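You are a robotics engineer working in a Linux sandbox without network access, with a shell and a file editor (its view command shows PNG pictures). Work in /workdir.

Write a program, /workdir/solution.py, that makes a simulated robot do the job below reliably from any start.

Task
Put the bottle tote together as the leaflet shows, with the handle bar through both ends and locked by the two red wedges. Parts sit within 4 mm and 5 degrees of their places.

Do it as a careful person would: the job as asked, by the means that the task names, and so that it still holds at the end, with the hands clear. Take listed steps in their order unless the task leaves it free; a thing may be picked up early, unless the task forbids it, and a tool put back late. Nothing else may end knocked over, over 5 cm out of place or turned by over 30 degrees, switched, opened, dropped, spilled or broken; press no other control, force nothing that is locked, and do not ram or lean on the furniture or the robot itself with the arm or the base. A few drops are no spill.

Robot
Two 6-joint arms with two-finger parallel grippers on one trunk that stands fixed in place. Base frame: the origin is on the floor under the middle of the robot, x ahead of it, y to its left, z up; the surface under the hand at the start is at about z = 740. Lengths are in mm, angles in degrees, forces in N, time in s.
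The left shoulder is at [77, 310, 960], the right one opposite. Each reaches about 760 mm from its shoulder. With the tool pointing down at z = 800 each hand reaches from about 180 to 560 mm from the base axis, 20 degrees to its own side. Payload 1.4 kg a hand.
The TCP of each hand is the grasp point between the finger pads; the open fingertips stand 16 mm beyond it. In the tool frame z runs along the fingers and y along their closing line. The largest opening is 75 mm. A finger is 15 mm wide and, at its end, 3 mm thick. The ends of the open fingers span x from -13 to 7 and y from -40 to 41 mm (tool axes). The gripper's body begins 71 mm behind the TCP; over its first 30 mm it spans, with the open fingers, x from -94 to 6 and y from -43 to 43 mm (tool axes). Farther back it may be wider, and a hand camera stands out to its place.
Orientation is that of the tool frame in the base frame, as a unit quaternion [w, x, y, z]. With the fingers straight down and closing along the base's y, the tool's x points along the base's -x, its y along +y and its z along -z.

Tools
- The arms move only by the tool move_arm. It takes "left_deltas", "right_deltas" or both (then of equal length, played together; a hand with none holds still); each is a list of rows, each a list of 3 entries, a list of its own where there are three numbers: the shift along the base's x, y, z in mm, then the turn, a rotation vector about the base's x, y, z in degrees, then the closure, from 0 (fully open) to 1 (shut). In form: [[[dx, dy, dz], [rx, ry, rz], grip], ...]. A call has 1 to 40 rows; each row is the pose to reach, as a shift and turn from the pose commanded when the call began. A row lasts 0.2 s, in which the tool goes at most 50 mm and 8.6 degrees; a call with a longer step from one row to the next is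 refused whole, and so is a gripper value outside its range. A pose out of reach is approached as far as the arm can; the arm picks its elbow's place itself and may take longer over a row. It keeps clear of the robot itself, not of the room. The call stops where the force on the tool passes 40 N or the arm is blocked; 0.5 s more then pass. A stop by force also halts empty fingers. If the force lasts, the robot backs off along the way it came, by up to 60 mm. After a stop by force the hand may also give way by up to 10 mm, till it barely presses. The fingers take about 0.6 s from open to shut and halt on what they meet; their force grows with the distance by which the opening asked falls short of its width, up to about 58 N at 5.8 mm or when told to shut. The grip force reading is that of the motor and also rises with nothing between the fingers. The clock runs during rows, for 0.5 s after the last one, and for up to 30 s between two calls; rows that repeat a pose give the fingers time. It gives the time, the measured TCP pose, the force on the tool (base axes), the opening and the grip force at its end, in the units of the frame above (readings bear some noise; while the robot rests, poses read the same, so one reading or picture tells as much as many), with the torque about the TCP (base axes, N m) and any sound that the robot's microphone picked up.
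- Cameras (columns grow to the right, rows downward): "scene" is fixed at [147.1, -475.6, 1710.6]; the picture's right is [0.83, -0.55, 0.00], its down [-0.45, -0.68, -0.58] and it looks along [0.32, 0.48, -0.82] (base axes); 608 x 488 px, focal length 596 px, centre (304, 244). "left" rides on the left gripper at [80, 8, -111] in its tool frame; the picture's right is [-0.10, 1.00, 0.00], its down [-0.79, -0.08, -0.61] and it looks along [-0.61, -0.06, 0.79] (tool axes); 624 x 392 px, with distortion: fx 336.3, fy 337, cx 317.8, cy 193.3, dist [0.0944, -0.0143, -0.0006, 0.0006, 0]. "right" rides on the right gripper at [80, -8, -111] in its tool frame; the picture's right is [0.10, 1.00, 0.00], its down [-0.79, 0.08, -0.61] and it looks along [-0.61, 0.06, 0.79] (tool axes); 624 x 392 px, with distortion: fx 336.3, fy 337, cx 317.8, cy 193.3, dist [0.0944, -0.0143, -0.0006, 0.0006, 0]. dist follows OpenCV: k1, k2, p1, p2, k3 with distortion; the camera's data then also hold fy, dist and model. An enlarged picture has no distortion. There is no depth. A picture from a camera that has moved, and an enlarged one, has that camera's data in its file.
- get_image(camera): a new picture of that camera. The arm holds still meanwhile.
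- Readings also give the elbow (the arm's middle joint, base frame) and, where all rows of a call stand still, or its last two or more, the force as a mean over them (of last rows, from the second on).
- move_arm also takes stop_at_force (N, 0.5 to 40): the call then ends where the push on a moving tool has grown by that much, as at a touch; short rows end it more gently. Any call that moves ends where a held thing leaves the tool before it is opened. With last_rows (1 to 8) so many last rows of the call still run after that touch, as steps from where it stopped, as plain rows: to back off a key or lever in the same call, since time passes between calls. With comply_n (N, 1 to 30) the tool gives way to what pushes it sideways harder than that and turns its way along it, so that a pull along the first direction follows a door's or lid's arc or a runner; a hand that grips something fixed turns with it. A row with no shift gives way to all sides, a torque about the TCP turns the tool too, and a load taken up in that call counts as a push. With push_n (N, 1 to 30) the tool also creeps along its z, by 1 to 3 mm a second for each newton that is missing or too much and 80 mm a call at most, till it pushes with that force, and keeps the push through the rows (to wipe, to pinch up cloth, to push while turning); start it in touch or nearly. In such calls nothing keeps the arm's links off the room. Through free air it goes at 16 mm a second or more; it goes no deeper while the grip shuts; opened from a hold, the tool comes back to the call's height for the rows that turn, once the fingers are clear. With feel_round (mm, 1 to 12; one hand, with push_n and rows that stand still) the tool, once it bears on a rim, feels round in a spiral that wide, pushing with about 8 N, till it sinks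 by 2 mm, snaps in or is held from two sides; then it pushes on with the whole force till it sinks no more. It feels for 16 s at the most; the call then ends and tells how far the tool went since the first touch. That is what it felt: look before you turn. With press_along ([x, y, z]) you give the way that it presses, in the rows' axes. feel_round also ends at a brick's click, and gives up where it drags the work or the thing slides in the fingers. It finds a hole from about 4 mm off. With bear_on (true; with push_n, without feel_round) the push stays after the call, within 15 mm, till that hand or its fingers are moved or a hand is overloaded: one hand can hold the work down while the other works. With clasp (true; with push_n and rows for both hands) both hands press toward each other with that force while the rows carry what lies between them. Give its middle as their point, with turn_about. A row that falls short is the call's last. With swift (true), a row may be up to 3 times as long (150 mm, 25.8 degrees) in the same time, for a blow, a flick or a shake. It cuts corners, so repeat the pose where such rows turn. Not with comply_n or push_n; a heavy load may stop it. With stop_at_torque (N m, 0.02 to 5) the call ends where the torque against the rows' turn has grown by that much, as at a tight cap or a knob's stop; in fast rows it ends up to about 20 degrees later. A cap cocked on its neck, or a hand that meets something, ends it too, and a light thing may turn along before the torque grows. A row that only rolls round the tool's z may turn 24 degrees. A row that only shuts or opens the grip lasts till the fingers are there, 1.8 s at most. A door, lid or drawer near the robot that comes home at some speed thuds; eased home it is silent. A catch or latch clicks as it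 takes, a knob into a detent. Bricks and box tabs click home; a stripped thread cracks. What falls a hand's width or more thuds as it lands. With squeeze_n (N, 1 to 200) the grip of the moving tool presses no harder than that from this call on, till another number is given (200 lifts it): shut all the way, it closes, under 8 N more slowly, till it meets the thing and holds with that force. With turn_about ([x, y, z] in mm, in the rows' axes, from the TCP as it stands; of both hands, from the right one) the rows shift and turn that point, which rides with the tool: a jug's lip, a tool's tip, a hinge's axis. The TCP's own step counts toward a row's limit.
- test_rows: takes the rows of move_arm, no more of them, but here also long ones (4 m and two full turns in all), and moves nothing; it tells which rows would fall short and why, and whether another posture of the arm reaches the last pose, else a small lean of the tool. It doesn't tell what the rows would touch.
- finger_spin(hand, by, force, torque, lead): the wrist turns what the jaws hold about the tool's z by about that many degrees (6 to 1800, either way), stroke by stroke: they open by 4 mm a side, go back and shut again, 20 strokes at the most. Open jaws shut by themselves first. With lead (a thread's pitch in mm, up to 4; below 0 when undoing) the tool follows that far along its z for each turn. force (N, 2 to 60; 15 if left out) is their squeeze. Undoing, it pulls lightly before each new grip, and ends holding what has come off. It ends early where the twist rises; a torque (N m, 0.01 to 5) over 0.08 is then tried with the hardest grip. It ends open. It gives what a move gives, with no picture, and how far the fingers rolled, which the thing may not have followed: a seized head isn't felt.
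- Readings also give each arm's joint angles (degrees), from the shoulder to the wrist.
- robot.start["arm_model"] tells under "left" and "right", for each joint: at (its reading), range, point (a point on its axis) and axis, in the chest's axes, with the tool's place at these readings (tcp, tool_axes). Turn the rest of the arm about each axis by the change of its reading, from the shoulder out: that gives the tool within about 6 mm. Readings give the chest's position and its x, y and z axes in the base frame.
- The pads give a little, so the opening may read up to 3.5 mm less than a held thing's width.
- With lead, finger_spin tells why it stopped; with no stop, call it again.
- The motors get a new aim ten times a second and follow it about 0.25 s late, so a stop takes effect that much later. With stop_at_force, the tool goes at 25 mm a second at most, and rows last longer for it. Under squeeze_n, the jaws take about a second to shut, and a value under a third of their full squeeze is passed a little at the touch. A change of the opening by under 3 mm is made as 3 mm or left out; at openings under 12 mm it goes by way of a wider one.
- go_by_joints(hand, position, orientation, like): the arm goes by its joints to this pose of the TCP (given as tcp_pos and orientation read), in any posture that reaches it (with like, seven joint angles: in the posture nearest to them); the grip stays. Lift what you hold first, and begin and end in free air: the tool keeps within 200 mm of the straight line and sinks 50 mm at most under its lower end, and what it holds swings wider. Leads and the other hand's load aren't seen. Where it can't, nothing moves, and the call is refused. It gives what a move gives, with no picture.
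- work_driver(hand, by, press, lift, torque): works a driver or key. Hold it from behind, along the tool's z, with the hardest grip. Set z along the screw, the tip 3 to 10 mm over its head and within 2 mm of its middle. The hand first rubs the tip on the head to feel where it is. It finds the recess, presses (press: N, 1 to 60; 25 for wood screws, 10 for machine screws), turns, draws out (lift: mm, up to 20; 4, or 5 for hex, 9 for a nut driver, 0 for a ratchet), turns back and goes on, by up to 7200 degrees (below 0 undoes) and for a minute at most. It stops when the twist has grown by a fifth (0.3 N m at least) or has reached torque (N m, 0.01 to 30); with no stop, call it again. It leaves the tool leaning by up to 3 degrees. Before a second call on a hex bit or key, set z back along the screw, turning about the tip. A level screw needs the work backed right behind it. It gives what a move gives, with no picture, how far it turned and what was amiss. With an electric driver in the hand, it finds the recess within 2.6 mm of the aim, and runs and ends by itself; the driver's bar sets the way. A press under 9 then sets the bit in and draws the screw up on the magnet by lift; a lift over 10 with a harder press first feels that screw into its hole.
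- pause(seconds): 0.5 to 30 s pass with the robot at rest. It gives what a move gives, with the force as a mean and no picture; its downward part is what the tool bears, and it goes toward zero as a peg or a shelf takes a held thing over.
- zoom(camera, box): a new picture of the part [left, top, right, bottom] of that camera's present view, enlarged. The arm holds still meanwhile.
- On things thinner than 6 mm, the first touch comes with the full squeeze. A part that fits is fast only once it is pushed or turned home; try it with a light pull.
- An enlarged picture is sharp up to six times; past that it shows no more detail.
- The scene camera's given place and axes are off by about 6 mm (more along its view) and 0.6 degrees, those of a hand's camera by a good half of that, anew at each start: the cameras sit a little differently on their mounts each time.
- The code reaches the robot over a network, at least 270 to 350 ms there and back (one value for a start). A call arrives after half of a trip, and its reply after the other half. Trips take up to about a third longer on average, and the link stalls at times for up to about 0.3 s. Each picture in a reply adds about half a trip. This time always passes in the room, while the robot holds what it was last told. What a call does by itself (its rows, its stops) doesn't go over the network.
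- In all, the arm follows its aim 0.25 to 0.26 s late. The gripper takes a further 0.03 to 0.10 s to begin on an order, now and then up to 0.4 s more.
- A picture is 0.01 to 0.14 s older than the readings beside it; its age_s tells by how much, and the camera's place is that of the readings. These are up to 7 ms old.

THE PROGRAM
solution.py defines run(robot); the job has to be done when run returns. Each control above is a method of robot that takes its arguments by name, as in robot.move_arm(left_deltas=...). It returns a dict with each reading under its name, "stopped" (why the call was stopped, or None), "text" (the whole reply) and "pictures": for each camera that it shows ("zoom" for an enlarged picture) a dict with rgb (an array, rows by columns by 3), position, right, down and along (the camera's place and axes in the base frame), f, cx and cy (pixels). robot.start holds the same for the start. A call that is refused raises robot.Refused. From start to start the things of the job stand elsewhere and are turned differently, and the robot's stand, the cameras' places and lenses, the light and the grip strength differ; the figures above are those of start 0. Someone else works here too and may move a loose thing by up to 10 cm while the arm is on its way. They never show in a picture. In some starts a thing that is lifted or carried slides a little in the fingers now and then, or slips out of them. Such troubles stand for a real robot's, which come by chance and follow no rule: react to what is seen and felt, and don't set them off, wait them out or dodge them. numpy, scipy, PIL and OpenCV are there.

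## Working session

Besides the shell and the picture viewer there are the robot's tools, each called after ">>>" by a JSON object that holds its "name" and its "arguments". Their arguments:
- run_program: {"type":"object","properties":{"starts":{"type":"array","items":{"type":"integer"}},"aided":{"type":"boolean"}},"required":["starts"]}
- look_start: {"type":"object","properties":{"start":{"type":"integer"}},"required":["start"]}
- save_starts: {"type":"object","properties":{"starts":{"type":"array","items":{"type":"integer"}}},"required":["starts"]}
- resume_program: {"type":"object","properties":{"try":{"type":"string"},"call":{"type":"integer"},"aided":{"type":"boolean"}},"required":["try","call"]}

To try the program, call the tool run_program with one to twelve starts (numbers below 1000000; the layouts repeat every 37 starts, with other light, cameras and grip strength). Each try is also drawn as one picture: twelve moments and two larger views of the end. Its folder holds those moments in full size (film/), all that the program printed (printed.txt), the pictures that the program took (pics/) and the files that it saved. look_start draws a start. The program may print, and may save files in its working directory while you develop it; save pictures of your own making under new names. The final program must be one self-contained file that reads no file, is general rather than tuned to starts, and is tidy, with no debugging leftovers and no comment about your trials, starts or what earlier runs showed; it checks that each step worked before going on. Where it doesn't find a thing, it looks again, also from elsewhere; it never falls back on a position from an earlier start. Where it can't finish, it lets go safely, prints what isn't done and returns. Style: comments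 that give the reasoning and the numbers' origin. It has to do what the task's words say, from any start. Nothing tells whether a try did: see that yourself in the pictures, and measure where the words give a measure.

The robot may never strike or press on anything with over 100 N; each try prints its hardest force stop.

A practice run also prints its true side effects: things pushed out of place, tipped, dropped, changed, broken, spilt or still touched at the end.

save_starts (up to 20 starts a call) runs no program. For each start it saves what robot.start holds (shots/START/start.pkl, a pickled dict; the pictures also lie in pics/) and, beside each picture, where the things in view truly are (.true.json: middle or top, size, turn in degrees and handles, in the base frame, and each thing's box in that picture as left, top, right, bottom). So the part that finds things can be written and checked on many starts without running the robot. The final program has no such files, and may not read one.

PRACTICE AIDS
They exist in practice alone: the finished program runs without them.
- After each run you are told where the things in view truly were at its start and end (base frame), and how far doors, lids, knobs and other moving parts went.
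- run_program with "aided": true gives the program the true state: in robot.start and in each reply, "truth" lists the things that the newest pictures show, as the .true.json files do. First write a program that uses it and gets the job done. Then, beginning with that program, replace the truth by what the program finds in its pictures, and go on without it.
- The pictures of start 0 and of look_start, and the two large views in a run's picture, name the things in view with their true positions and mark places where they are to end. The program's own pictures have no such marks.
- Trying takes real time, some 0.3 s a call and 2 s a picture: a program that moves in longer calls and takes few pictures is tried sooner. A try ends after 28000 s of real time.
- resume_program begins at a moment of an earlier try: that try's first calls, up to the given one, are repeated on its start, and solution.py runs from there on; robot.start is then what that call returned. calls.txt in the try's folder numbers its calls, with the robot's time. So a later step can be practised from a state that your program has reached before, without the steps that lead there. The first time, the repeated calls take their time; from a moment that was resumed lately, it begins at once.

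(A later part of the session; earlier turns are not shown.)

```bash
cd /workdir && cat src/20_vision.py src/25_search.py
```

```text
# ---------------------------------------------------------------------------
# Seeing.  The edges of the modelled bodies are projected into the pictures and
# the poses of cameras and parts are adjusted till they lie on the real edges.
# ---------------------------------------------------------------------------

# Hue of each material as (log red/green, log blue/green), which shading and shadows
# hardly change, and how far it strays.
HUES = {"cherry": (0.69, -0.51, 0.23), "walnut": (0.34, -0.26, 0.17), "pine": (0.26, -0.47, 0.17),
        "red": (1.1, -0.43, 0.3), "oak": (0.39, -0.51, 0.17), "board": (0.03, -0.06, 0.17),
        "table": (-0.2, -0.29, 0.15), "robot": (0.03, -0.07, 0.17), None: (0.15, -0.2, 0.65)}


def hue(rgb):
    # The offset keeps the grain of dark pixels from turning into colour; the square undoes the cameras'
    # flattening of bright tones.
    logs = np.log(rgb + 8.0) + 0.65 * (rgb / 255) ** 2
    return logs[..., (0, 2)] - logs[..., 1:2]


def looks_of(bodies, which):
    return np.array([HUES[body.solid.material] for body in bodies] + [HUES[None]])[which]


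class Camera(Frame):
    def __init__(self, name, T, parent=None, picture=None):
        super().__init__(T, parent)
        self.name, self.tint = name, np.zeros(2)
        self.whole = picture and View(self, picture)

    def window(self, points):
        """The box of the picture's shape that takes in the points; None if their middle is out of sight."""
        view = self.whole
        pixels, depth = view.project(points)
        if depth.min() < 20 or not view.shows(pixels.mean(0), 10):
            return None
        low, high = np.clip(view.raw(pixels).min(0), 0, view.size), np.clip(view.raw(pixels).max(0), 0, view.size)
        half = view.size / 2 * np.clip(((high - low) / view.size).max(), 1 / 6, 1)  # sharp up to six times
        middle = np.clip((low + high) / 2, half, view.size - half)
        return [int(edge) for edge in np.r_[middle - half, middle + half]]


class View:
    """One picture of a camera.  Pixels are those of an ideal pinhole; the lens is undone on reading."""

    def __init__(self, camera, picture, screens=()):
        self.picture = picture
        self.screens = list(screens)  # the robot's own bodies, which may be in the way
        self.camera, self.f, self.fy = camera, picture["f"], picture.get("fy", picture["f"])
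        self.middle = np.array([picture["cx"], picture["cy"]])
        self.lens = picture.get("dist")
        self.rgb = cv2.GaussianBlur(picture["rgb"].astype(np.float32), (0, 0), 0.7)
        self.size = np.array(self.rgb.shape[1::-1])

    def frozen(self):
        """A copy that stays true when the robot moves on."""
        view = copy.copy(self)
        view.camera = Camera(self.camera.name, self.camera.T)
        view.camera.tint = self.camera.tint
        view.screens = [Body(body.name, body.solid, body.T) for body in self.screens]
        return view

    def project(self, points):
        seen = apply(inv(self.camera.T), points)
        return self.middle + self.f * seen[..., :2] / np.maximum(seen[..., 2:], 1e-6), seen[..., 2]

    def rays(self, pixels):
        """Directions of the pixels, scaled to a depth of one."""
        flat = (np.reshape(pixels, (-1, 2)) - self.middle) / self.f
        return np.c_[flat, np.ones(len(flat))] @ self.camera.T[:3, :3].T

    def raw(self, pixels):
        """Where the pixels lie in the picture as taken (OpenCV's lens model)."""
        if self.lens is None:
            return pixels
        x, y = np.moveaxis(np.clip((pixels - self.middle) / self.f, -1.3, 1.3), -1, 0)
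        k1, k2, p1, p2, k3 = self.lens[:5]
        r2 = x * x + y * y
        swell = 1 + r2 * (k1 + r2 * (k2 + r2 * k3))
        return self.middle + np.stack([self.f * (x * swell + 2 * p1 * x * y + p2 * (r2 + 2 * x * x)),
                                       self.fy * (y * swell + 2 * p2 * x * y + p1 * (r2 + 2 * y * y))], -1)

    def shows(self, pixels, border=4):
        raw = self.raw(pixels)
        return ((raw > border) & (raw < self.size - border)).all(-1)

    def colours(self, pixels):
        grid = (self.raw(pixels).reshape(len(pixels), -1, 2) - 0.5).astype(np.float32)
        return cv2.remap(self.rgb, grid, None, cv2.INTER_LINEAR,
                         borderMode=cv2.BORDER_REPLICATE).reshape(*pixels.shape[:-1], 3)


class Marks:
    """Short stretches of the bodies' edges that a view should show, and the edges found near them."""

    LENGTH = 22  # px: long enough to average out grain, short enough to stand a few degrees of turn
    KEPT = 6     # candidate edges per stretch
    EASING = 0.58  # mm: the radius to which the parts' edges are rounded, as measured in enlarged pictures

    def __init__(self, view, bodies, wanted):
        self.view, self.bodies = view, bodies + view.screens
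        bodies = self.bodies
        chosen = [body.solid.edges[:None if body in wanted else 0] for body in bodies]
        ends, edge = self._cut(np.concatenate([apply(body.T, edges) for body, edges in zip(bodies, chosen)]))
        owner = np.repeat(np.arange(len(bodies)), list(map(len, chosen)))[edge]
        mitre = np.concatenate([body.solid.mitres[:len(edges)] @ body.T[:3, :3].T for body, edges in zip(bodies, chosen)])[edge]
        pixels, depth = view.project(ends)
        span = pixels[:, 1] - pixels[:, 0]
        across = unit(span[:, ::-1] * (-1, 1))
        # Rays on both sides of a stretch, near both of its ends, tell whether it shows and between what.
        probes = (pixels.mean(1)[:, None, None] + np.array([-0.35, 0.35])[:, None, None] * span[:, None, None]
                  + np.array([-1.2, 1.2])[:, None] * across[:, None, None])
        reach, which, normal = cast(view.camera.T[:3, 3], view.rays(probes), bodies)
        reach, which, normal = reach.reshape(-1, 2, 2), which.reshape(-1, 2, 2), normal.reshape(-1, 2, 2, 3)
        own_depth = depth @ np.array([[0.85, 0.15], [0.15, 0.85]])
        slack = (1 + 5 * own_depth / view.f)[..., None]
        gap = reach - own_depth[..., None]
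        shown = ((gap > -slack).all((1, 2)) & ((gap < slack) & (which == owner[:, None, None])).any(2).all(1)
                 & (which[:, 0] == which[:, 1]).all(1))
        # Between like faces of one material there is next to nothing to see.
        looks = looks_of(bodies, which[:, 0])
        alike = (looks[:, 0] == looks[:, 1]).all(1)
        shown &= ~(alike & ((normal[:, 0, 0] * normal[:, 0, 1]).sum(1) > 0.9))
        self.owner, self.point, self.looks = owner[shown], ends.mean(1)[shown], looks[shown]
        self.pixel, self.span, self.across = pixels.mean(1)[shown], span[shown], across[shown]
        self.depth, self.alike = depth.mean(1)[shown], alike[shown]
        # push: px across the stretch per mm of its shift in the world.
        flat = (self.pixel - view.middle) / view.f
        self.push = np.c_[self.across, -(self.across * flat).sum(1)] @ view.camera.T[:3, :3].T * (view.f / self.depth)[:, None]
        self.scale = np.linalg.norm(self.push, axis=1)
        # A rounded edge shows where the line of sight grazes it or, between two visible faces, at its middle.
        mitre = mitre[shown]
        out = (mitre * unit(self.push)).sum(1)
        seen = np.where(np.abs(out) > 1, np.sign(out), (unit(mitre) * unit(self.push)).sum(1))
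        self.pixel += self.across * (self.EASING * (seen - out) * self.scale)[:, None]

    def _cut(self, edges):
        pixels, depth = self.view.project(edges)
        length = np.linalg.norm(edges[:, 1] - edges[:, 0], axis=1)
        apparent = np.where(depth.min(1) > 30, np.linalg.norm(pixels[:, 1] - pixels[:, 0], axis=1), 1e4)
        count = np.clip(np.round(apparent / self.LENGTH), 1, np.maximum(length // 3, 1)).astype(int)
        edge = np.repeat(np.arange(len(edges)), count)
        start = np.arange(len(edge)) - np.repeat(np.cumsum(count) - count, count)
        share = (start[:, None] + np.array([0.06, 0.94])) / count[edge, None]
        ends = edges[edge, :1] + share[..., None] * (edges[edge, 1:] - edges[edge, :1])
        pixels, depth = self.view.project(ends)
        kept = self.view.shows(pixels).all(1) & (depth > 30).all(1) & (np.linalg.norm(pixels[:, 1] - pixels[:, 0], axis=1) > 4)
        return ends[kept], edge[kept]

    def slopes(self, frames):
        """How far each stretch moves across itself (px) per mm and degree of each frame's step."""
        columns = []
        for frame in frames:
            carried = np.array([body.rides_on(frame) for body in self.bodies], float)[self.owner]
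            sign = (carried - self.view.camera.rides_on(frame))[:, None]
            columns += [sign * self.push, sign * np.radians(np.cross(self.point - frame.centre, self.push))]
        return np.hstack(columns)

    def search(self, radii):
        """Find the colour steps within so many px of each stretch, and rate them by contrast and hue."""
        offsets = np.arange(-radii.max() - 4, radii.max() + 5.0)
        pixels = (self.pixel[:, None, None] + offsets[:, None, None] * self.across[:, None, None]
                  + np.linspace(-0.45, 0.45, 9)[:, None] * self.span[:, None, None])
        profile = self.view.colours(pixels).mean(2)
        step = np.linalg.norm(profile[:, 2:] - profile[:, :-2], axis=2)
        before, here, after = step[:, 2:-4], step[:, 3:-3], step[:, 4:-2]
        sides = np.stack([profile[:, :-8] + profile[:, 1:-7] + profile[:, 2:-6],
                          profile[:, 6:-2] + profile[:, 7:-1] + profile[:, 8:]], 2) / 3
        contrast = here / (profile[:, 4:-4].mean(2) + 25)
        hues = hue(sides) - self.view.camera.tint
        astray = (np.linalg.norm(hues - self.looks[:, None, :, :2], axis=3) / self.looks[:, None, :, 2]) ** 2
        merit = contrast ** 2 / (contrast ** 2 + 0.12 ** 2) / (1 + astray ** 2 / 2).prod(2)
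        merit *= (here > before) & (here >= after) & self.view.shows(pixels[:, 4:-4, 4], 3)
        merit *= np.abs(offsets[4:-4]) <= radii[:, None]
        place = offsets[4:-4] + np.clip((before - after) / (2 * (before - 2 * here + after) - 1e-9), -0.5, 0.5)
        best = np.argsort(-merit, axis=1)[:, :self.KEPT]
        self.sides = np.take_along_axis(sides, best[..., None, None], 1)
        return np.take_along_axis(place, best, 1), np.take_along_axis(merit, best, 1)


def agree(slopes, places, merits, spread, noise, tries):
    """The step of the frames on which most stretches agree, by trial of many guided guesses.

    A guess takes a few stretches one after another, draws for each one of the edges that are still
    possible, and narrows its own uncertainty by it (a Kalman update)."""
    count = len(spread)
    mean, cover = np.zeros((tries, count)), np.tile(spread, (tries, 1, 1))
    chance = merits.max(1) ** 2 / (merits.sum(1) + 0.3) + 1e-6
    each = np.arange(tries)
    for _ in range(2 * count + 4):
        # Of a handful of stretches, the one that is still least foreseeable tells the most.
        offer = RANDOM.choice(len(slopes), (tries, 3), p=chance / chance.sum())
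        doubt = ((slopes[offer] @ cover) * slopes[offer]).sum(2) / noise[offer] ** 2
        pick = offer[each, doubt.argmax(1)]
        row = slopes[pick]
        gain = (cover @ row[..., None])[..., 0]
        variance = (gain * row).sum(1) + noise[pick] ** 2
        miss = places[pick] - (row * mean).sum(1)[:, None]
        odds = np.c_[merits[pick] * np.exp(-miss ** 2 / (2 * variance[:, None])), np.full(tries, 0.04)]
        drawn = (odds.cumsum(1) < RANDOM.random((tries, 1)) * odds.sum(1, keepdims=True)).sum(1)
        taken = (drawn < miss.shape[1]) / variance
        mean += gain * (taken * miss[each, np.minimum(drawn, miss.shape[1] - 1)])[:, None]
        cover -= gain[:, :, None] * gain[:, None] * taken[:, None, None]
    mean[0] = 0

    def score(steps):
        miss = (places - (steps @ slopes.T)[..., None]) / noise[:, None]
        fit = (merits * np.maximum(1 - miss ** 2 / 4, 0)).max(2)
        return np.log1p(fit / 0.25).sum(1) - (steps @ inv(spread) * steps).sum(1)

    leaders = mean[np.argsort(-score(mean))[:8]]
    leaders = np.array([settle(slopes, places, merits, spread, noise, s, np.zeros(count))[0] for s in leaders])
    return leaders[score(leaders).argmax()]


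def settle(slopes, places, merits, spread, noise, step, expected):
    """Robust least squares on the nearest good edge of each stretch, starting from step."""
    stiffness = inv(spread)
    each = np.arange(len(slopes))
    for _ in range(6):
        miss = (places - (slopes @ step)[:, None]) / noise[:, None]
        trust = merits / (merits + 0.15) * np.maximum(1 - miss ** 2 / 9, 0) ** 2
        best = trust.argmax(1)
        # Neighbouring stretches err together, so each counts as a third of a measurement.
        weighted = slopes.T * trust[each, best] / (3 * noise ** 2)
        cover = inv(weighted @ slopes + stiffness)
        step = cover @ (weighted @ places[each, best] + stiffness @ expected)
    return step, cover, trust[each, best], best


def doubt(mm, degrees):
    """Covariance of a pose that is good to so many mm and degrees (one number or one per axis)."""
    return np.diag(np.r_[np.broadcast_to(mm, 3), np.broadcast_to(degrees, 3)].astype(float) ** 2)


def doubt_about(T, cover, pivot):
    """A covariance that is given in the axes of T and about its origin, for steps about pivot instead."""
    R = T[:3, :3]
    carry = np.block([[R, np.radians(np.cross(R.T, pivot - T[:3, 3])).T], [np.zeros((3, 3)), R]])
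    return carry @ cover @ carry.T


def placement(picture):
    """The camera's pose in the robot's frame, as the picture's data give it."""
    axes = np.array([picture["right"], picture["down"], picture["along"]]).T
    return pose(picture["position"], Rotation.from_matrix(axes).as_matrix())


class Fit:
    """Adjusts the free frames ({frame: covariance}) till the wanted bodies' edges match the views."""

    def __init__(self, views, bodies, free, wanted=None, search=True, expected=None):
        self.frames = list(free)
        self.spread = block_diag(*free.values())
        self.views, self.bodies, self.wanted = views, bodies, bodies if wanted is None else wanted
        self.start = [(expected or {}).get(frame, frame.local) for frame in self.frames]
        self.cover, self.marks, self.trust = self.spread, [], []
        for coarse in ([True] if search else []) + [False, False]:
            self._improve(coarse)

    def _improve(self, coarse):
        self.marks = [m for m in (Marks(view, self.bodies, self.wanted) for view in self.views) if len(m.owner)]
        if not self.marks:
            return
        slopes, places, merits, noise = [], [], [], []
        for marks in self.marks:
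            slopes.append(marks.slopes(self.frames))
            wander = np.sqrt(((slopes[-1] @ self.spread) * slopes[-1]).sum(1))
            radii = np.clip(3 * wander * coarse + 3, 5, 110).round()
            place, merit = marks.search(radii)
            places.append(place)
            merits.append(merit)
            # Edges are found to half a pixel; the parts' eased corners blur them by a fifth of a mm.
            noise.append(np.hypot(1 + np.median(radii) / 100 if coarse else 0.5, 0.2 * marks.scale))
        slopes, places, merits, noise = (np.concatenate(a) for a in (slopes, places, merits, noise))
        step, expected = np.zeros(len(self.spread)), []
        for frame, start in zip(self.frames, self.start):
            expected.append(step_between(frame.T, frame.T @ inv(frame.local) @ start, frame.centre))
        if coarse:
            step = agree(slopes, places, merits, self.spread, noise, 300)
        else:
            step, self.cover, trust, best = settle(slopes, places, merits, self.spread, noise, step,
                                                   np.concatenate(expected))
            cuts = np.cumsum([len(m.owner) for m in self.marks])[:-1]
            self.trust, self.best = np.split(trust, cuts), np.split(best, cuts)
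        after = [inv(f.T @ inv(f.local)) @ moved(f.T, s, f.centre) for f, s in zip(self.frames, step.reshape(-1, 6))]
        for frame, local in zip(self.frames, after):
            frame.local = local

    def sought(self, bodies=None):
        """How many stretches of these bodies the views should show."""
        return sum(bodies is None or marks.bodies[i] in bodies for marks in self.marks for i in marks.owner)

    def support(self, bodies=None, camera=None):
        """How many stretches of these bodies were found where they belong, and their share of all."""
        found = [t[[bodies is None or m.bodies[i] in bodies for i in m.owner]] > 0.3
                 for m, t in zip(self.marks, self.trust) if camera in (None, m.view.camera)]
        found = np.concatenate(found + [np.zeros(0, bool)])
        return int(found.sum()), found.sum() / max(len(found), 1)

    def weakest(self, body):
        """The step of 1 mm for which the least share of the body's telling stretches was found, and that share.

        A rail that is misplaced along its length still matches with all its long edges; this shows it up."""
        arms = apply(body.T, body.solid.skin) - body.centre
        motions = np.concatenate([np.c_[np.tile(axis, (len(arms), 1)), np.radians(np.cross(arms, axis))] for axis in np.eye(3)])
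        metric = motions.T @ motions / len(arms)
        sought, found = metric.copy(), metric.copy()  # what no stretch tells of gets the benefit of the doubt
        for marks, trust in zip(self.marks, self.trust):
            own = np.array([marks.bodies[i] is body for i in marks.owner])
            slopes = (marks.slopes([body]) / marks.scale[:, None] * np.where(marks.alike, 0.5, 1)[:, None])[own]
            sought += slopes.T @ slopes
            found += slopes.T * (trust[own] > 0.3) @ slopes
        shares, steps = eigh(found, sought)
        return steps[:, 0] / np.sqrt(steps[:, 0] @ metric @ steps[:, 0]), shares[0]

    def learn_tints(self):
        """Each camera has a colour cast of its own; the faces beside the edges that were found give it."""
        for marks, trust, best in zip(self.marks, self.trust, self.best):
            sides = marks.sides[np.arange(len(best)), best]
            known = (trust > 0.3)[:, None] & (marks.looks[..., 2] < 0.25) & (sides.mean(2) > 50)
            if known.sum() > 60:
                camera = marks.view.camera
                camera.tint = (camera.tint + np.median((hue(sides) - marks.looks[..., :2])[known], axis=0)) / 2

    def doubt_of(self, frame):
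        at = 6 * self.frames.index(frame)
        return self.cover[at:at + 6, at:at + 6]


def seek(part, spread, views, bodies, loose=None, thorough=False):
    """Fit a part, while the loose frames ({frame: covariance}) give way.  As long as its edges don't bear the
    result out, search on: more widely, along the direction that is least borne out, and with the part turned over."""
    loose = loose or {}
    starts, believed = {frame: frame.local for frame in [*loose, part]}, part.T

    def attempt(T, spread):
        for frame, local in starts.items():
            frame.local = local
        part.T = T
        fit = Fit(views, bodies, {**loose, part: spread}, None if loose else [part])
        # An edge that is missed tells as much against a pose as one that is found tells for it.
        fit.score = 2 * fit.support([part])[0] - fit.sought([part]) - np.linalg.norm(step_between(believed, part.T)) ** 0.5
        fit.poses, fit.pose = {frame: frame.local for frame in starts}, part.T
        fit.weak_way, weakest = fit.weakest(part)
        fit.doubtful = weakest < 0.6 or fit.support([part])[1] < 0.8
        return fit

    best = attempt(believed, spread)
    for stage in ("wider", "lengthwise", "weak way", "over"):
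        if best.doubtful or thorough and stage == "lengthwise":
            T, middle, near = best.pose, apply(best.pose, part.pivot), doubt(2.5, 1.5)
            # A rail's end and notch look alike when it is off by 14 or 28 mm.
            shifts = np.outer((7, 14, 21, 28, 38), (1, -1)).ravel()
            trials = {"wider": [(believed, factor * spread) for factor in (6, 6, 20, 20)],
                      "lengthwise": [(shifted(T, mm * T[:3, 0]), near) for mm in shifts],
                      "weak way": [(moved(T, mm * best.weak_way, middle), near) for mm in shifts[:6]],
                      "over": [(moved(T, np.r_[0, 0, 0, 180 * T[:3, 0]], middle), near)]}
            rival = max((attempt(*trial) for trial in trials[stage]), key=lambda fit: fit.score)
            best = rival if rival.score > best.score + 2 else best
    for frame, local in best.poses.items():
        frame.local = local
    return best
# ---------------------------------------------------------------------------
# Searching by colour, for what may be too far from its expected place for the
# edges to lock on: the board at the start, and parts that lie about.
# ---------------------------------------------------------------------------

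UPRIGHTS = Rotation.create_group("O").as_matrix()  # the 24 ways of putting a box down


def hue_misfit(view, colours, looks):
    return (np.linalg.norm(hue(colours) - view.camera.tint - looks[..., :2], axis=-1) / looks[..., 2]) ** 2


def likely_stands(view, bodies, height):
    """Poses of the robot in the world at which the view's colours match the bodies as seen from above.

    The view's camera is still in the robot's frame; height is that of the board."""
    above = np.array([0, 0, 3000.0])
    rays = box(np.arange(-160, 250, 22), np.arange(-470, 480, 22), (0,)) - above
    reach, which, _ = cast(above, rays, bodies)
    points = above + reach[:, None] * rays
    looks = looks_of(bodies, which)
    places = box(np.arange(300, 700, 10), np.arange(-250, 260, 10), (height,))
    found = []
    for yaw in range(-24, 25, 3):
        pixels, _ = view.project(apply(pose(turn=Z * yaw), points) + places[:, None])
        score = (np.exp(-hue_misfit(view, view.colours(pixels), looks)) * view.shows(pixels)).sum(1)
        found.append((score.max(), yaw, places[score.argmax()]))
    return [inv(pose(place, Z * yaw)) for _, yaw, place in sorted(found, reverse=True)[:3]]


class Stains:
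    """Where a view shows a material that the known bodies don't account for."""

    GRID = 3  # px

    def __init__(self, view, bodies, material):
        self.view, bodies = view, bodies + view.screens
        self.pixels = np.stack(np.meshgrid(*(np.arange(0, n, self.GRID) + 1.5 for n in view.size)), -1)
        depth, which, _ = cast(view.camera.T[:3, 3], view.rays(self.pixels), bodies)
        self.depth = depth.reshape(self.pixels.shape[:2])
        looks = looks_of(bodies, which.reshape(self.depth.shape))
        colours = view.colours(self.pixels)
        sought = hue_misfit(view, colours, np.array(HUES[material]))
        # From 1 for the sought colour where another was expected, to -1 for any other colour.
        self.worth = np.clip(np.minimum(hue_misfit(view, colours, looks), 2.5) + 0.15 - 1.5 * sought, -1, 1)
        self.worth *= view.shows(self.pixels) & np.isfinite(self.depth) & (looks[..., 2] < 0.5)

    def at(self, points):
        pixels, depth = self.view.project(points)
        column, row = np.moveaxis(np.clip(pixels / self.GRID, 0, np.subtract(self.depth.shape[::-1], 1)).astype(int), -1, 0)
        return self.worth[row, column] * (depth > 30) * (depth < self.depth[row, column] + 6)

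    def draw(self, count):
        """Points that could be what stains the view, at up to 100 mm before the known surfaces."""
        chance = cv2.erode(np.maximum(self.worth, 0), np.ones((2, 2))).ravel() ** 2 + 1e-9
        drawn = RANDOM.choice(len(chance), count, p=chance / chance.sum())
        depth = np.minimum(self.depth.ravel()[drawn], 3000) - 100 * RANDOM.random(count) ** 2
        return self.view.camera.T[:3, 3] + depth[:, None] * self.view.rays(self.pixels.reshape(-1, 2)[drawn])


def likely_poses(solid, views, bodies):
    """Poses at which the solid fills the stains of all the views, by breeding from the best of many guesses."""
    stains = [Stains(view, bodies, solid.material) for view in views]
    inside = solid.filling[:120] - solid.centre
    surfaces = [body for body in bodies if body.solid in (TABLE, BOARD, FLOOR)]

    def ranked(turns, centres):
        points = inside @ turns.transpose(0, 2, 1) + centres[:, None]
        sunk = sum(body.solid.distance(apply(inv(body.T), points[:, :30])) < -2 for body in surfaces)
        score = sum(stain.at(points).mean(1) for stain in stains) - len(stains) * (sunk + (points[:, :30, 2] < -40)).mean(1)
        order = np.argsort(-score)
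        return turns[order], centres[order], score[order]

    centres = np.vstack([stain.draw(6000 // len(stains)) for stain in stains])
    count = len(centres)
    turns = (Rotation.from_rotvec(Z * RANDOM.uniform(0, 7, (count, 1))).as_matrix() @ UPRIGHTS[RANDOM.integers(24, size=count)])
    centres -= (turns @ inside[RANDOM.integers(len(inside), size=count), :, None])[..., 0]
    turns, centres, score = ranked(turns, centres)
    for kept in (400, 300, 200, 150, 100, 80, 60, 60, 60, 60, 60, 60):
        parents = RANDOM.integers(kept, size=2000)
        vigour = 10 ** RANDOM.uniform(-1.2, 0, (2000, 1))
        # A part looks much the same when it is turned over, so a share of the offspring is.
        flips = UPRIGHTS[RANDOM.integers(24, size=2000)]
        flips[RANDOM.random(2000) > 0.3] = np.eye(3)
        nudges = Rotation.from_rotvec(vigour * RANDOM.normal(size=(2000, 3)) * (10, 10, 20), degrees=True).as_matrix()
        turns, centres, score = ranked(
            np.concatenate([turns[:kept], nudges @ turns[parents] @ flips]),
            np.concatenate([centres[:kept], centres[parents] + vigour * RANDOM.normal(size=(2000, 3)) * (18, 18, 8)]))
    best = pose(centres[0], turns[0])
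    # Colour tells little about how a slim part is rolled, or which way up it is.
    rolled = [best @ pose(turn=roll * X) @ pose(-solid.centre) for roll in (0, 180, 30, 210, -30, 150, 90, 270, 60, 240, -60, 120)]
    return rolled if score[0] > 0.1 else []
```

```bash
cd /workdir && cat src/30_kin.py src/40_arm.py src/45_jobs.py
```

```text
# ---------------------------------------------------------------------------
# The arm: a turning base, three parallel pitch joints, a wrist yaw and a roll.
# Link lengths and ranges are those of robot.start["arm_model"]; the angles are
# counted so that one set of formulas serves both arms.
# ---------------------------------------------------------------------------

UPPER_ARM, FOREARM, WRIST_LINK = np.array([0, 0, 264.0]), np.array([245.0, 0, 60]), np.array([74.0, 0, 0])
TOOL_ON_WRIST = pose((166.3, 0, -44), (0, 90, 0))
# The elbow's limit is set 14 degrees short of the straight arm, which leaves 4 mm of reach for corrections.
LIMITS = np.array([(-148, 148), (-88, 118), (-62, 85), (-88, 88), (-88, 88), (-118, 118)], float)
JOINT_AXES = np.array([Z, Y, Y, Y, Z, X])
LINKS = np.array([(0, 0, 0), (20, 0, 0), UPPER_ARM, FOREARM, WRIST_LINK, (0, 0, 0)])


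def chain(base, angles):
    """Poses of the six joints and of the tool."""
    turns = Rotation.from_rotvec(JOINT_AXES * np.reshape(angles, (6, 1)), degrees=True).as_matrix()
    poses = [pose(base)]
    for link, turn in zip(LINKS, turns):
        poses.append(poses[-1] @ pose(link, turn))
    return poses[1:] + [poses[-1] @ TOOL_ON_WRIST]


def angles_for(base, T):
    """Elbow-up joint angles for tool poses (any leading shape); NaN where the arm is too short."""
    wrist = T @ inv(TOOL_ON_WRIST)
    x, y, z = np.moveaxis(wrist[..., :3, 3] - base, -1, 0)
    swing = np.arctan2(y, x)
    c, s = np.cos(swing)[..., None], np.sin(swing)[..., None]
    out, side = c * wrist[..., 0, :3] + s * wrist[..., 1, :3], c * wrist[..., 1, :3] - s * wrist[..., 0, :3]
    pitch = np.arctan2(-wrist[..., 2, 0], out[..., 0])
    pitch = np.where(pitch < -np.pi / 2, pitch + 2 * np.pi, pitch)
    r, h = np.hypot(x, y) - LINKS[1, 0] - WRIST_LINK[0] * np.cos(pitch), z + WRIST_LINK[0] * np.sin(pitch)
    a, b = UPPER_ARM[2], np.linalg.norm(FOREARM)
    with np.errstate(invalid="ignore"):
        bend = np.arccos((r * r + h * h - a * a - b * b) / (2 * a * b))
    shoulder = np.arctan2(r, h) - np.arctan2(b * np.sin(bend), a + b * np.cos(bend))
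    elbow = bend - np.arctan2(FOREARM[0], FOREARM[2])
    return np.degrees(np.stack([swing, shoulder, elbow, pitch - shoulder - elbow,
                                np.arcsin(np.clip(side[..., 0], -1, 1)), np.arctan2(-side[..., 2], side[..., 1])], -1))


def leeway(angles):
    """Degrees to the nearest joint limit; very negative out of reach."""
    return np.nan_to_num(np.minimum(angles - LIMITS[:, 0], LIMITS[:, 1] - angles), nan=-99).min(-1)


def finger(side):
    """A finger with its inner face at y = 0, from its sections (z, back edge, thickness)."""
    sections = [box((back, 6.5), (0, side * thick), (z,))
                for z, back, thick in ((16, -4.5, 3), (-12, -28, 6.5), (-46, -63, 19), (-53, -94, 22), (-62, -94, 22))]
    return Solid([np.vstack(pair) for pair in zip(sections, sections[1:])], "robot", outlined=False)


# The robot's shape, measured in enlarged pictures: the fingers closely, the rest a little too large.
FINGERS = [finger(1), finger(-1)]
PALM = Solid([box((-95, 8), (-43, 43), (-86, -62)), box((-95, -15), (-29, 29), (-112, -86)),
              box((-73, -15), (-29, 29), (-192, -112)), box((-15, 72), (-12, 12), (-128, -114)),
              box((70, 105), (-22, 22), (-137, -101))], "robot", outlined=False)
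LIMBS = [Solid([piece], "robot", outlined=False) for piece in (
    box((-35, 35), (-42, 42), (130, 300)),
    np.vstack([box((-38, 38), (-45, 45), (-35, 92)), box((210, 278), (-40, 40), (28, 92))]),
    np.vstack([box((-32, 32), (-40, 40), (-32, 32)), box((42, 106), (-32, 32), (-32, 82))]))]
TRUNK = Solid([box((-90, 155), (-445, 445), (600, 900)), box((-95, -20), (-35, 35), (900, 1380)),
               box((-95, 90), (-70, 70), (1380, 1700))]
              + both(box((15, 115), (255, 345), (900, 1000)), flip=(1, -1, 1)), "robot", outlined=False)
SHOULDERS = {"left": np.array([60, 300, 960.0]), "right": np.array([60, -300, 960.0])}
WIDE_OPEN = 75.0


def hand_at(T, opening):
    return [(solid, shifted(T, side * T[:3, 1] * opening / 2)) for solid, side in zip(FINGERS, (1, -1))] + [(PALM, T)]


class Trouble(Exception):
    """A step didn't go as planned; the caller takes stock and tries again."""


class Arm(Frame):
    """One arm.  As a frame it is the true pose of the tool in the world.

    The readings are up to 6 degrees off.  Most of that is explained by constant errors, which a Kalman
    filter learns from the pictures of the hand's camera; the rest holds only near the last picture."""

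    OFFSETS, SHOULDER, MOUNT, REST = slice(0, 6), slice(6, 9), slice(9, 15), slice(15, 21)
    SPREAD = np.r_[0.8, 0.6, 1, 3, 1.5, 3, 12, 6, 6, [3.5] * 3, [0.4] * 3, [1.6] * 3, [0.4] * 3]
    LEVERS = np.array([8, 8, 6, 4, 3.5, 3])  # about how many mm the hand and its load move per degree of a joint
    # Measured between aims and readings: a joint gives by so many degrees per N m of a load, and its friction
    # leaves it so many degrees behind.
    GIVE = np.array([0.8, 0.8, 0.9, 5.5, 5.5, 5.5])
    FRICTION = np.array([0.12, 0.34, 0.36, 0.36, 0.25, 0.25])

    def __init__(self, robot, side, stand):
        super().__init__(pivot=(0, 0, -100))
        self.robot, self.side, self.stand = robot, side, stand
        self.errors, self.cover = np.zeros(21), np.diag(self.SPREAD ** 2)
        self.load, self.reading = None, None
        self.drag = np.zeros(6)  # from -1 to 1: the way that each joint last moved
        self.lag = np.zeros(6)   # by how much the joints fall short beyond what give and friction explain
        self._read(robot.start)
        self.aim, self.wanted, self.asked = self.reading, self.angles, self.opening
        picture = robot.start["pictures"][side]
        self.mount = inv(self.reading) @ placement(picture)
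        self.camera = Camera(side, self.mount, self, picture)
        self.bodies = [Body(side, solid, parent=self) for solid in FINGERS + [PALM] + LIMBS]
        self.refresh()
        self.sighted = False  # whether its camera has been placed by a picture since the last long move

    def _read(self, reply):
        w, x, y, z = reply[self.side + "_orientation"]
        self.reading = pose(reply[self.side + "_tcp_pos"], Rotation.from_quat([x, y, z, w]).as_matrix())
        self.opening = reply[self.side + "_opening"]
        # The joint readings are given to a tenth of a degree only; the pose gives the angles more finely.
        self.angles = angles_for(SHOULDERS[self.side], self.reading)
        if np.isnan(self.angles).any():
            swing, shoulder, _, elbow, pitch, yaw, roll = reply[self.side + "_joint angles"]
            self.angles = np.array([-swing, shoulder, elbow - 90, pitch, yaw - 90, -roll])

    def refresh(self):
        self.T = self.links(self.angles)[-1]
        self.camera.local = moved(self.mount, self.errors[self.MOUNT])
        for body, (_, T) in zip(self.bodies, self.shape(self.angles, self.opening)):
            body.T = T

    def links(self, angles, errors=None):
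        """True poses of the joints and the tool for angles as read."""
        errors = self.errors if errors is None else errors
        poses = [self.stand @ T for T in chain(SHOULDERS[self.side] + errors[self.SHOULDER], angles + errors[self.OFFSETS])]
        return poses[:-1] + [poses[-1] @ pose(*errors[self.REST].reshape(2, 3))]

    def angles_for(self, T):
        """The angles that would be read with the tool truly at T."""
        T = inv(self.stand) @ T @ inv(pose(*self.errors[self.REST].reshape(2, 3)))
        return angles_for(SHOULDERS[self.side] + self.errors[self.SHOULDER], T) - self.errors[self.OFFSETS]

    def shape(self, angles, opening):
        poses = self.links(angles)
        return hand_at(poses[-1], opening) + list(zip(LIMBS, poses[1:4]))

    def _view_slopes(self):
        """How the camera moves, as a step of this frame, per unit of each error."""
        now, *nudged = [self.links(self.angles, errors)[-1] @ moved(self.mount, errors[self.MOUNT])
                        for errors in self.errors + 0.01 * np.eye(22, 21, -1)]
        return np.array([step_between(now, T, self.centre) for T in nudged]).T / 0.01

    def doubt(self):
        """The covariance of the camera's pose as the filter expects it, as a step of this frame."""
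        slopes = self._view_slopes()
        return slopes @ self.cover @ slopes.T

    def learn(self, cover):
        """Take in that a fit has put the camera where it is now, with this covariance."""
        seen, load = self.camera.T, self.load and self.load.T
        self.refresh()
        slopes = self._view_slopes()
        prior = slopes @ self.cover @ slopes.T
        gain = self.cover @ slopes.T @ inv(prior)
        self.cover = self.cover - gain @ (prior - cover) @ gain.T
        for _ in range(3):
            self.errors = self.errors + gain @ step_between(self.camera.T, seen, self.centre)
            self.refresh()
        if self.load:
            self.load.T = load
        self._forget(6)
        self.sighted = True

    def distrust(self, factor):
        """The pictures put the hand much farther off than the filter expects."""
        self.cover[self.REST, self.REST] += np.diag(factor * self.SPREAD[self.REST]) ** 2

    def _forget(self, travel):
        """What the model misses is alike over about 200 mm of travel."""
        keep = np.ones(21)
        keep[self.REST] = np.exp(-travel / 200)
        self.cover = self.cover * np.outer(keep, keep) + np.diag((1 - keep ** 2) * self.SPREAD ** 2)
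        return keep

    def move(self, angles=(), opening=None, rest=0, **options):
        """Run through the joint angles, one to a row, with the lag allowed for; then stay for rest rows."""
        self.asked = self.asked if opening is None else opening
        if np.isnan(angles).any():
            raise Trouble(f"the {self.side} arm can't reach there")
        aims = [self.aim]
        for last, row in zip([self.angles, *angles], angles):
            self.drag += (np.sign(row - last) - self.drag) * (1 - np.exp(-np.abs(row - last) / 0.25))
            self.wanted = row
            aim = chain(SHOULDERS[self.side], row + self.sag(row) + self.FRICTION * self.drag + self.lag)[-1]
            step = step_between(aims[-1], aim)
            # A row may go 50 mm and 8.6 degrees.
            aims += between(aims[-1], aim, 1 + int(max(np.linalg.norm(step[:3]) / 45, np.linalg.norm(step[3:]) / 8)))
        aims = aims[1:] + [aims[-1]] * rest
        for batch in np.array_split(aims, 1 + (len(aims) - 1) // 40):
            steps = [step_between(self.aim, aim).round(3).tolist() for aim in batch]
            rows = [[step[:3], step[3:], float(np.clip(1 - self.asked / WIDE_OPEN, 0, 1))] for step in steps]
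            reply = self.robot.move_arm(**{self.side + "_deltas": rows}, **options)
            before, self.aim = self.angles, batch[-1]
            self._read(reply)
            travel = np.linalg.norm((self.angles - before) * self.LEVERS)
            self.errors = self.errors * self._forget(travel)
            self.sighted &= travel < 1
            self.refresh()
            if reply["stopped"] or "out of reach" in reply["text"]:
                # The command now stands about where the arm does.
                self.aim, self.lag = self.reading, np.zeros(6)
            if self.load and self.opening < THINNEST:
                self.load.lost = True
                self.let_go()
                raise Trouble("the part slipped out of the fingers")
            if reply["stopped"] or "out of reach" in reply["text"]:
                raise Trouble(f"the {self.side} arm was stopped: {reply['stopped'] or 'out of reach'}")

    def slide(self, poses, pace=6, **options):
        """Take the tool on straight lines through true poses, at pace mm a row."""
        path = [self.T]
        for T in poses:
            step = step_between(path[-1], T)
            path += between(path[-1], T, 1 + int(np.linalg.norm(step * (1, 1, 1, 2, 2, 2)) / pace))
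        self.move(self.angles_for(np.array(path[1:])), **options)

    def sag(self, angles):
        """How far the joints give under the load."""
        if not self.load:
            return 0
        poses = chain(np.zeros(3), angles)
        middle = apply(poses[-1] @ self.load.local, self.load.solid.filling.mean(0))
        levers = [np.cross(middle - T[:3, 3], Z) @ T[:3, :3] @ axis for T, axis in zip(poses, JOINT_AXES)]
        return self.GIVE * levers * self.load.solid.weight / 1000

    def allow_for_lag(self, share=0.25):
        """After a move through free air: the next one will fall short in much the same way."""
        self.lag = np.clip(self.lag + share * (self.wanted - self.angles), -0.8, 0.8)

    @contextmanager
    def imagined_at(self, angles):
        real, self.angles = self.angles, angles
        self.refresh()
        yield
        self.angles = real
        self.refresh()

    def hold(self, part):
        self.load = part
        part.ride_on(self)

    def let_go(self):
        if self.load.parent is self:
            self.load.ride_on(None)
        self.load = None


# ---------------------------------------------------------------------------
# The leaflet: where each part goes and by which way it gets there.
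# ---------------------------------------------------------------------------

def misplacement(part, T):
    """How far each of the part's corners is from where it would be at T."""
    return apply(part.T, part.solid.corners) - apply(T, part.solid.corners)


class Way:
    """A part's last stretch to its seat, by the distance that is left.

    gates: distances at which a joint begins.  swerve: (distance, step) pairs that take the part aside on the
    way.  stop: the distance at which it is let go."""

    def __init__(self, seat, start, gates, heading=-Z, swerve=((0, np.zeros(6)),), pivot=(0, 0, 0), stop=0, cost=0):
        self.seat, self.start, self.gates, self.heading = seat, start, gates, heading
        self.swerve, self.pivot, self.stop, self.cost = swerve, apply(seat, pivot), stop, cost
        self.bottoms = heading[2] < 0  # only the bar, which goes in sideways, meets no stop

    def at(self, left):
        knots, steps = zip(*self.swerve)
        step = np.array([np.interp(left, knots, column) for column in np.transpose(steps)])
        return shifted(moved(self.seat, step, self.pivot), -self.heading * left)

    def holds(self, part):
        """Whether the part is in its joints on this way, or just before them."""
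        return any(np.abs(misplacement(part, self.at(left))).max() < 25 + part.solid.size[2] / 12
                   for left in np.arange(0, self.gates[0] - 5, 10))

    def stations(self, start, end, spacing):
        """Distances from start to end, both included, that miss no bend of the way."""
        even = np.linspace(start, end, 2 + int(abs(start - end) / spacing))
        knots = [knot for knot, _ in self.swerve if min(start, end) < knot < max(start, end)]
        return sorted([*even, *knots], reverse=bool(start > end))


class Job:
    """One part of the leaflet.  joints: (the mate's solid, a point of the joint, the axes in which it binds)."""

    def __init__(self, name, solid, seat, ways, joints):
        self.name, self.solid, self.joints = name, solid, joints
        # Every part is the same when turned half round about its upright.
        self.seats = [seat, seat @ pose(turn=180 * Z)]
        self.ways = [way for seat in self.seats for way in ways(seat)]
        self.part = None


def tilt(lean, yaw=0):
    """The step that leans a part towards the robot and turns it about the upright."""
    return np.r_[0, 0, 0, turn_of(pose(turn=-lean * Y) @ pose(turn=yaw * Z))]


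def end_job(side):
    # The tenon is 8 mm deep.
    return Job("end", END, pose((0, 94 * side, 10)), lambda seat: [Way(seat, 32, [8])],
               [(FLOOR, (x, 94 * side, 18), (X, Y)) for x in (-55, 55)])


def long_divider_job():
    # Between the ends it has 1 mm to spare, so it comes in askew and is squared just above its groove.  The hand
    # stands upright between the ends; where the arm is too short for that, the divider leans towards the robot
    # by as much as the play allows at the depth where it is let go.
    def way(seat, lean, yaw, **terms):
        askew = tilt(1.5 * lean + 4, yaw)
        return Way(seat, 84, [8], **terms, swerve=[(8, tilt(lean)), (14, tilt(lean + 1)), (22, askew), (34, askew),
                                                   (84, askew - np.r_[100 * X, 0, 0, 0])])

    def ways(seat):
        return [way(seat, lean, yaw, stop=stop, cost=cost) for yaw in (-40, 40)
                for lean, stop, cost in ((0, 0, 0), (3, 0, 0.5), (6, 1, 2.5), (9, 3, 6), (12, 4, 11))]

    return Job("long divider", LONG, pose((0, 0, 10), ALONG_Y), ways,
               [joint for y in (-88, 88) for joint in ((FLOOR, (0, y, 18), (X,)), (END, (0, y, 50), (Y,)))])


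def short_divider_job():
    # Its notch meets the long divider's top edge first, and the long divider's notch 34 mm further down.
    return Job("short divider", SHORT, pose((0, 0, 18)), lambda seat: [Way(seat, 88, [68, 34])],
               [(LONG, (0, 0, 75), (X, Y))])


def rail_job(side):
    # Its notches meet the ends 40 mm above the seat, the ends' notches 20 mm above it.  Where the arm is too
    # short to hold it upright it may lean as much as the 1.5 mm of play allow at the depth where it is let go.
    def ways(seat):
        return [Way(seat, 60, [40, 20], swerve=[(0, tilt(lean))], pivot=(0, 0, 30), stop=stop, cost=cost)
                for lean, stop, cost in ((0, 0, 0), (2.5, 0, 1), (5, 9, 3), (8, 12, 6))]

    return Job("rail", RAIL, pose((68 * side, 0, 58), ALONG_Y), ways,
               [(END, (68 * side, y, 92), (X, Y)) for y in (-94, 94)])


def bar_job():
    # Its nose meets the first window 228 mm before the seat and the second 40 mm before it.  It is carried
    # 0.7 mm above the sills: higher up it would lift the ends.
    return Job("handle bar", BAR, pose((0, 0, 160), ALONG_Y),
               lambda seat: [Way(seat, 245, [226, 38], side * Y, [(0, tilt(lean) + np.r_[0.7 * Z, 0, 0, 0])],
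                                 pivot=(0, 0, 11), cost=lean) for side in (1, -1) for lean in (0, 2)],
               [(END, (0, y, 171), (X, Y)) for y in (-94, 94)])


def wedge_job(side):
    # It keeps 4 mm off the end till its tongue is below the end's top.
    return Job("wedge", WEDGE, pose((0, 106.75 * side, 152)),
               lambda seat: [Way(seat, 62, [30], swerve=[(36, np.zeros(6)), (42, np.r_[4 * side * Y, 0, 0, 0])])],
               [(BAR, (0, 106.75 * side, 182), (X, Y))])


def leaflet():
    """The steps in the leaflet's order; of a pair, the one that is harder to get at comes first."""
    return [end_job(-1), end_job(1), long_divider_job(), short_divider_job(), rail_job(1), rail_job(-1),
            bar_job(), wedge_job(-1), wedge_job(1)]
```

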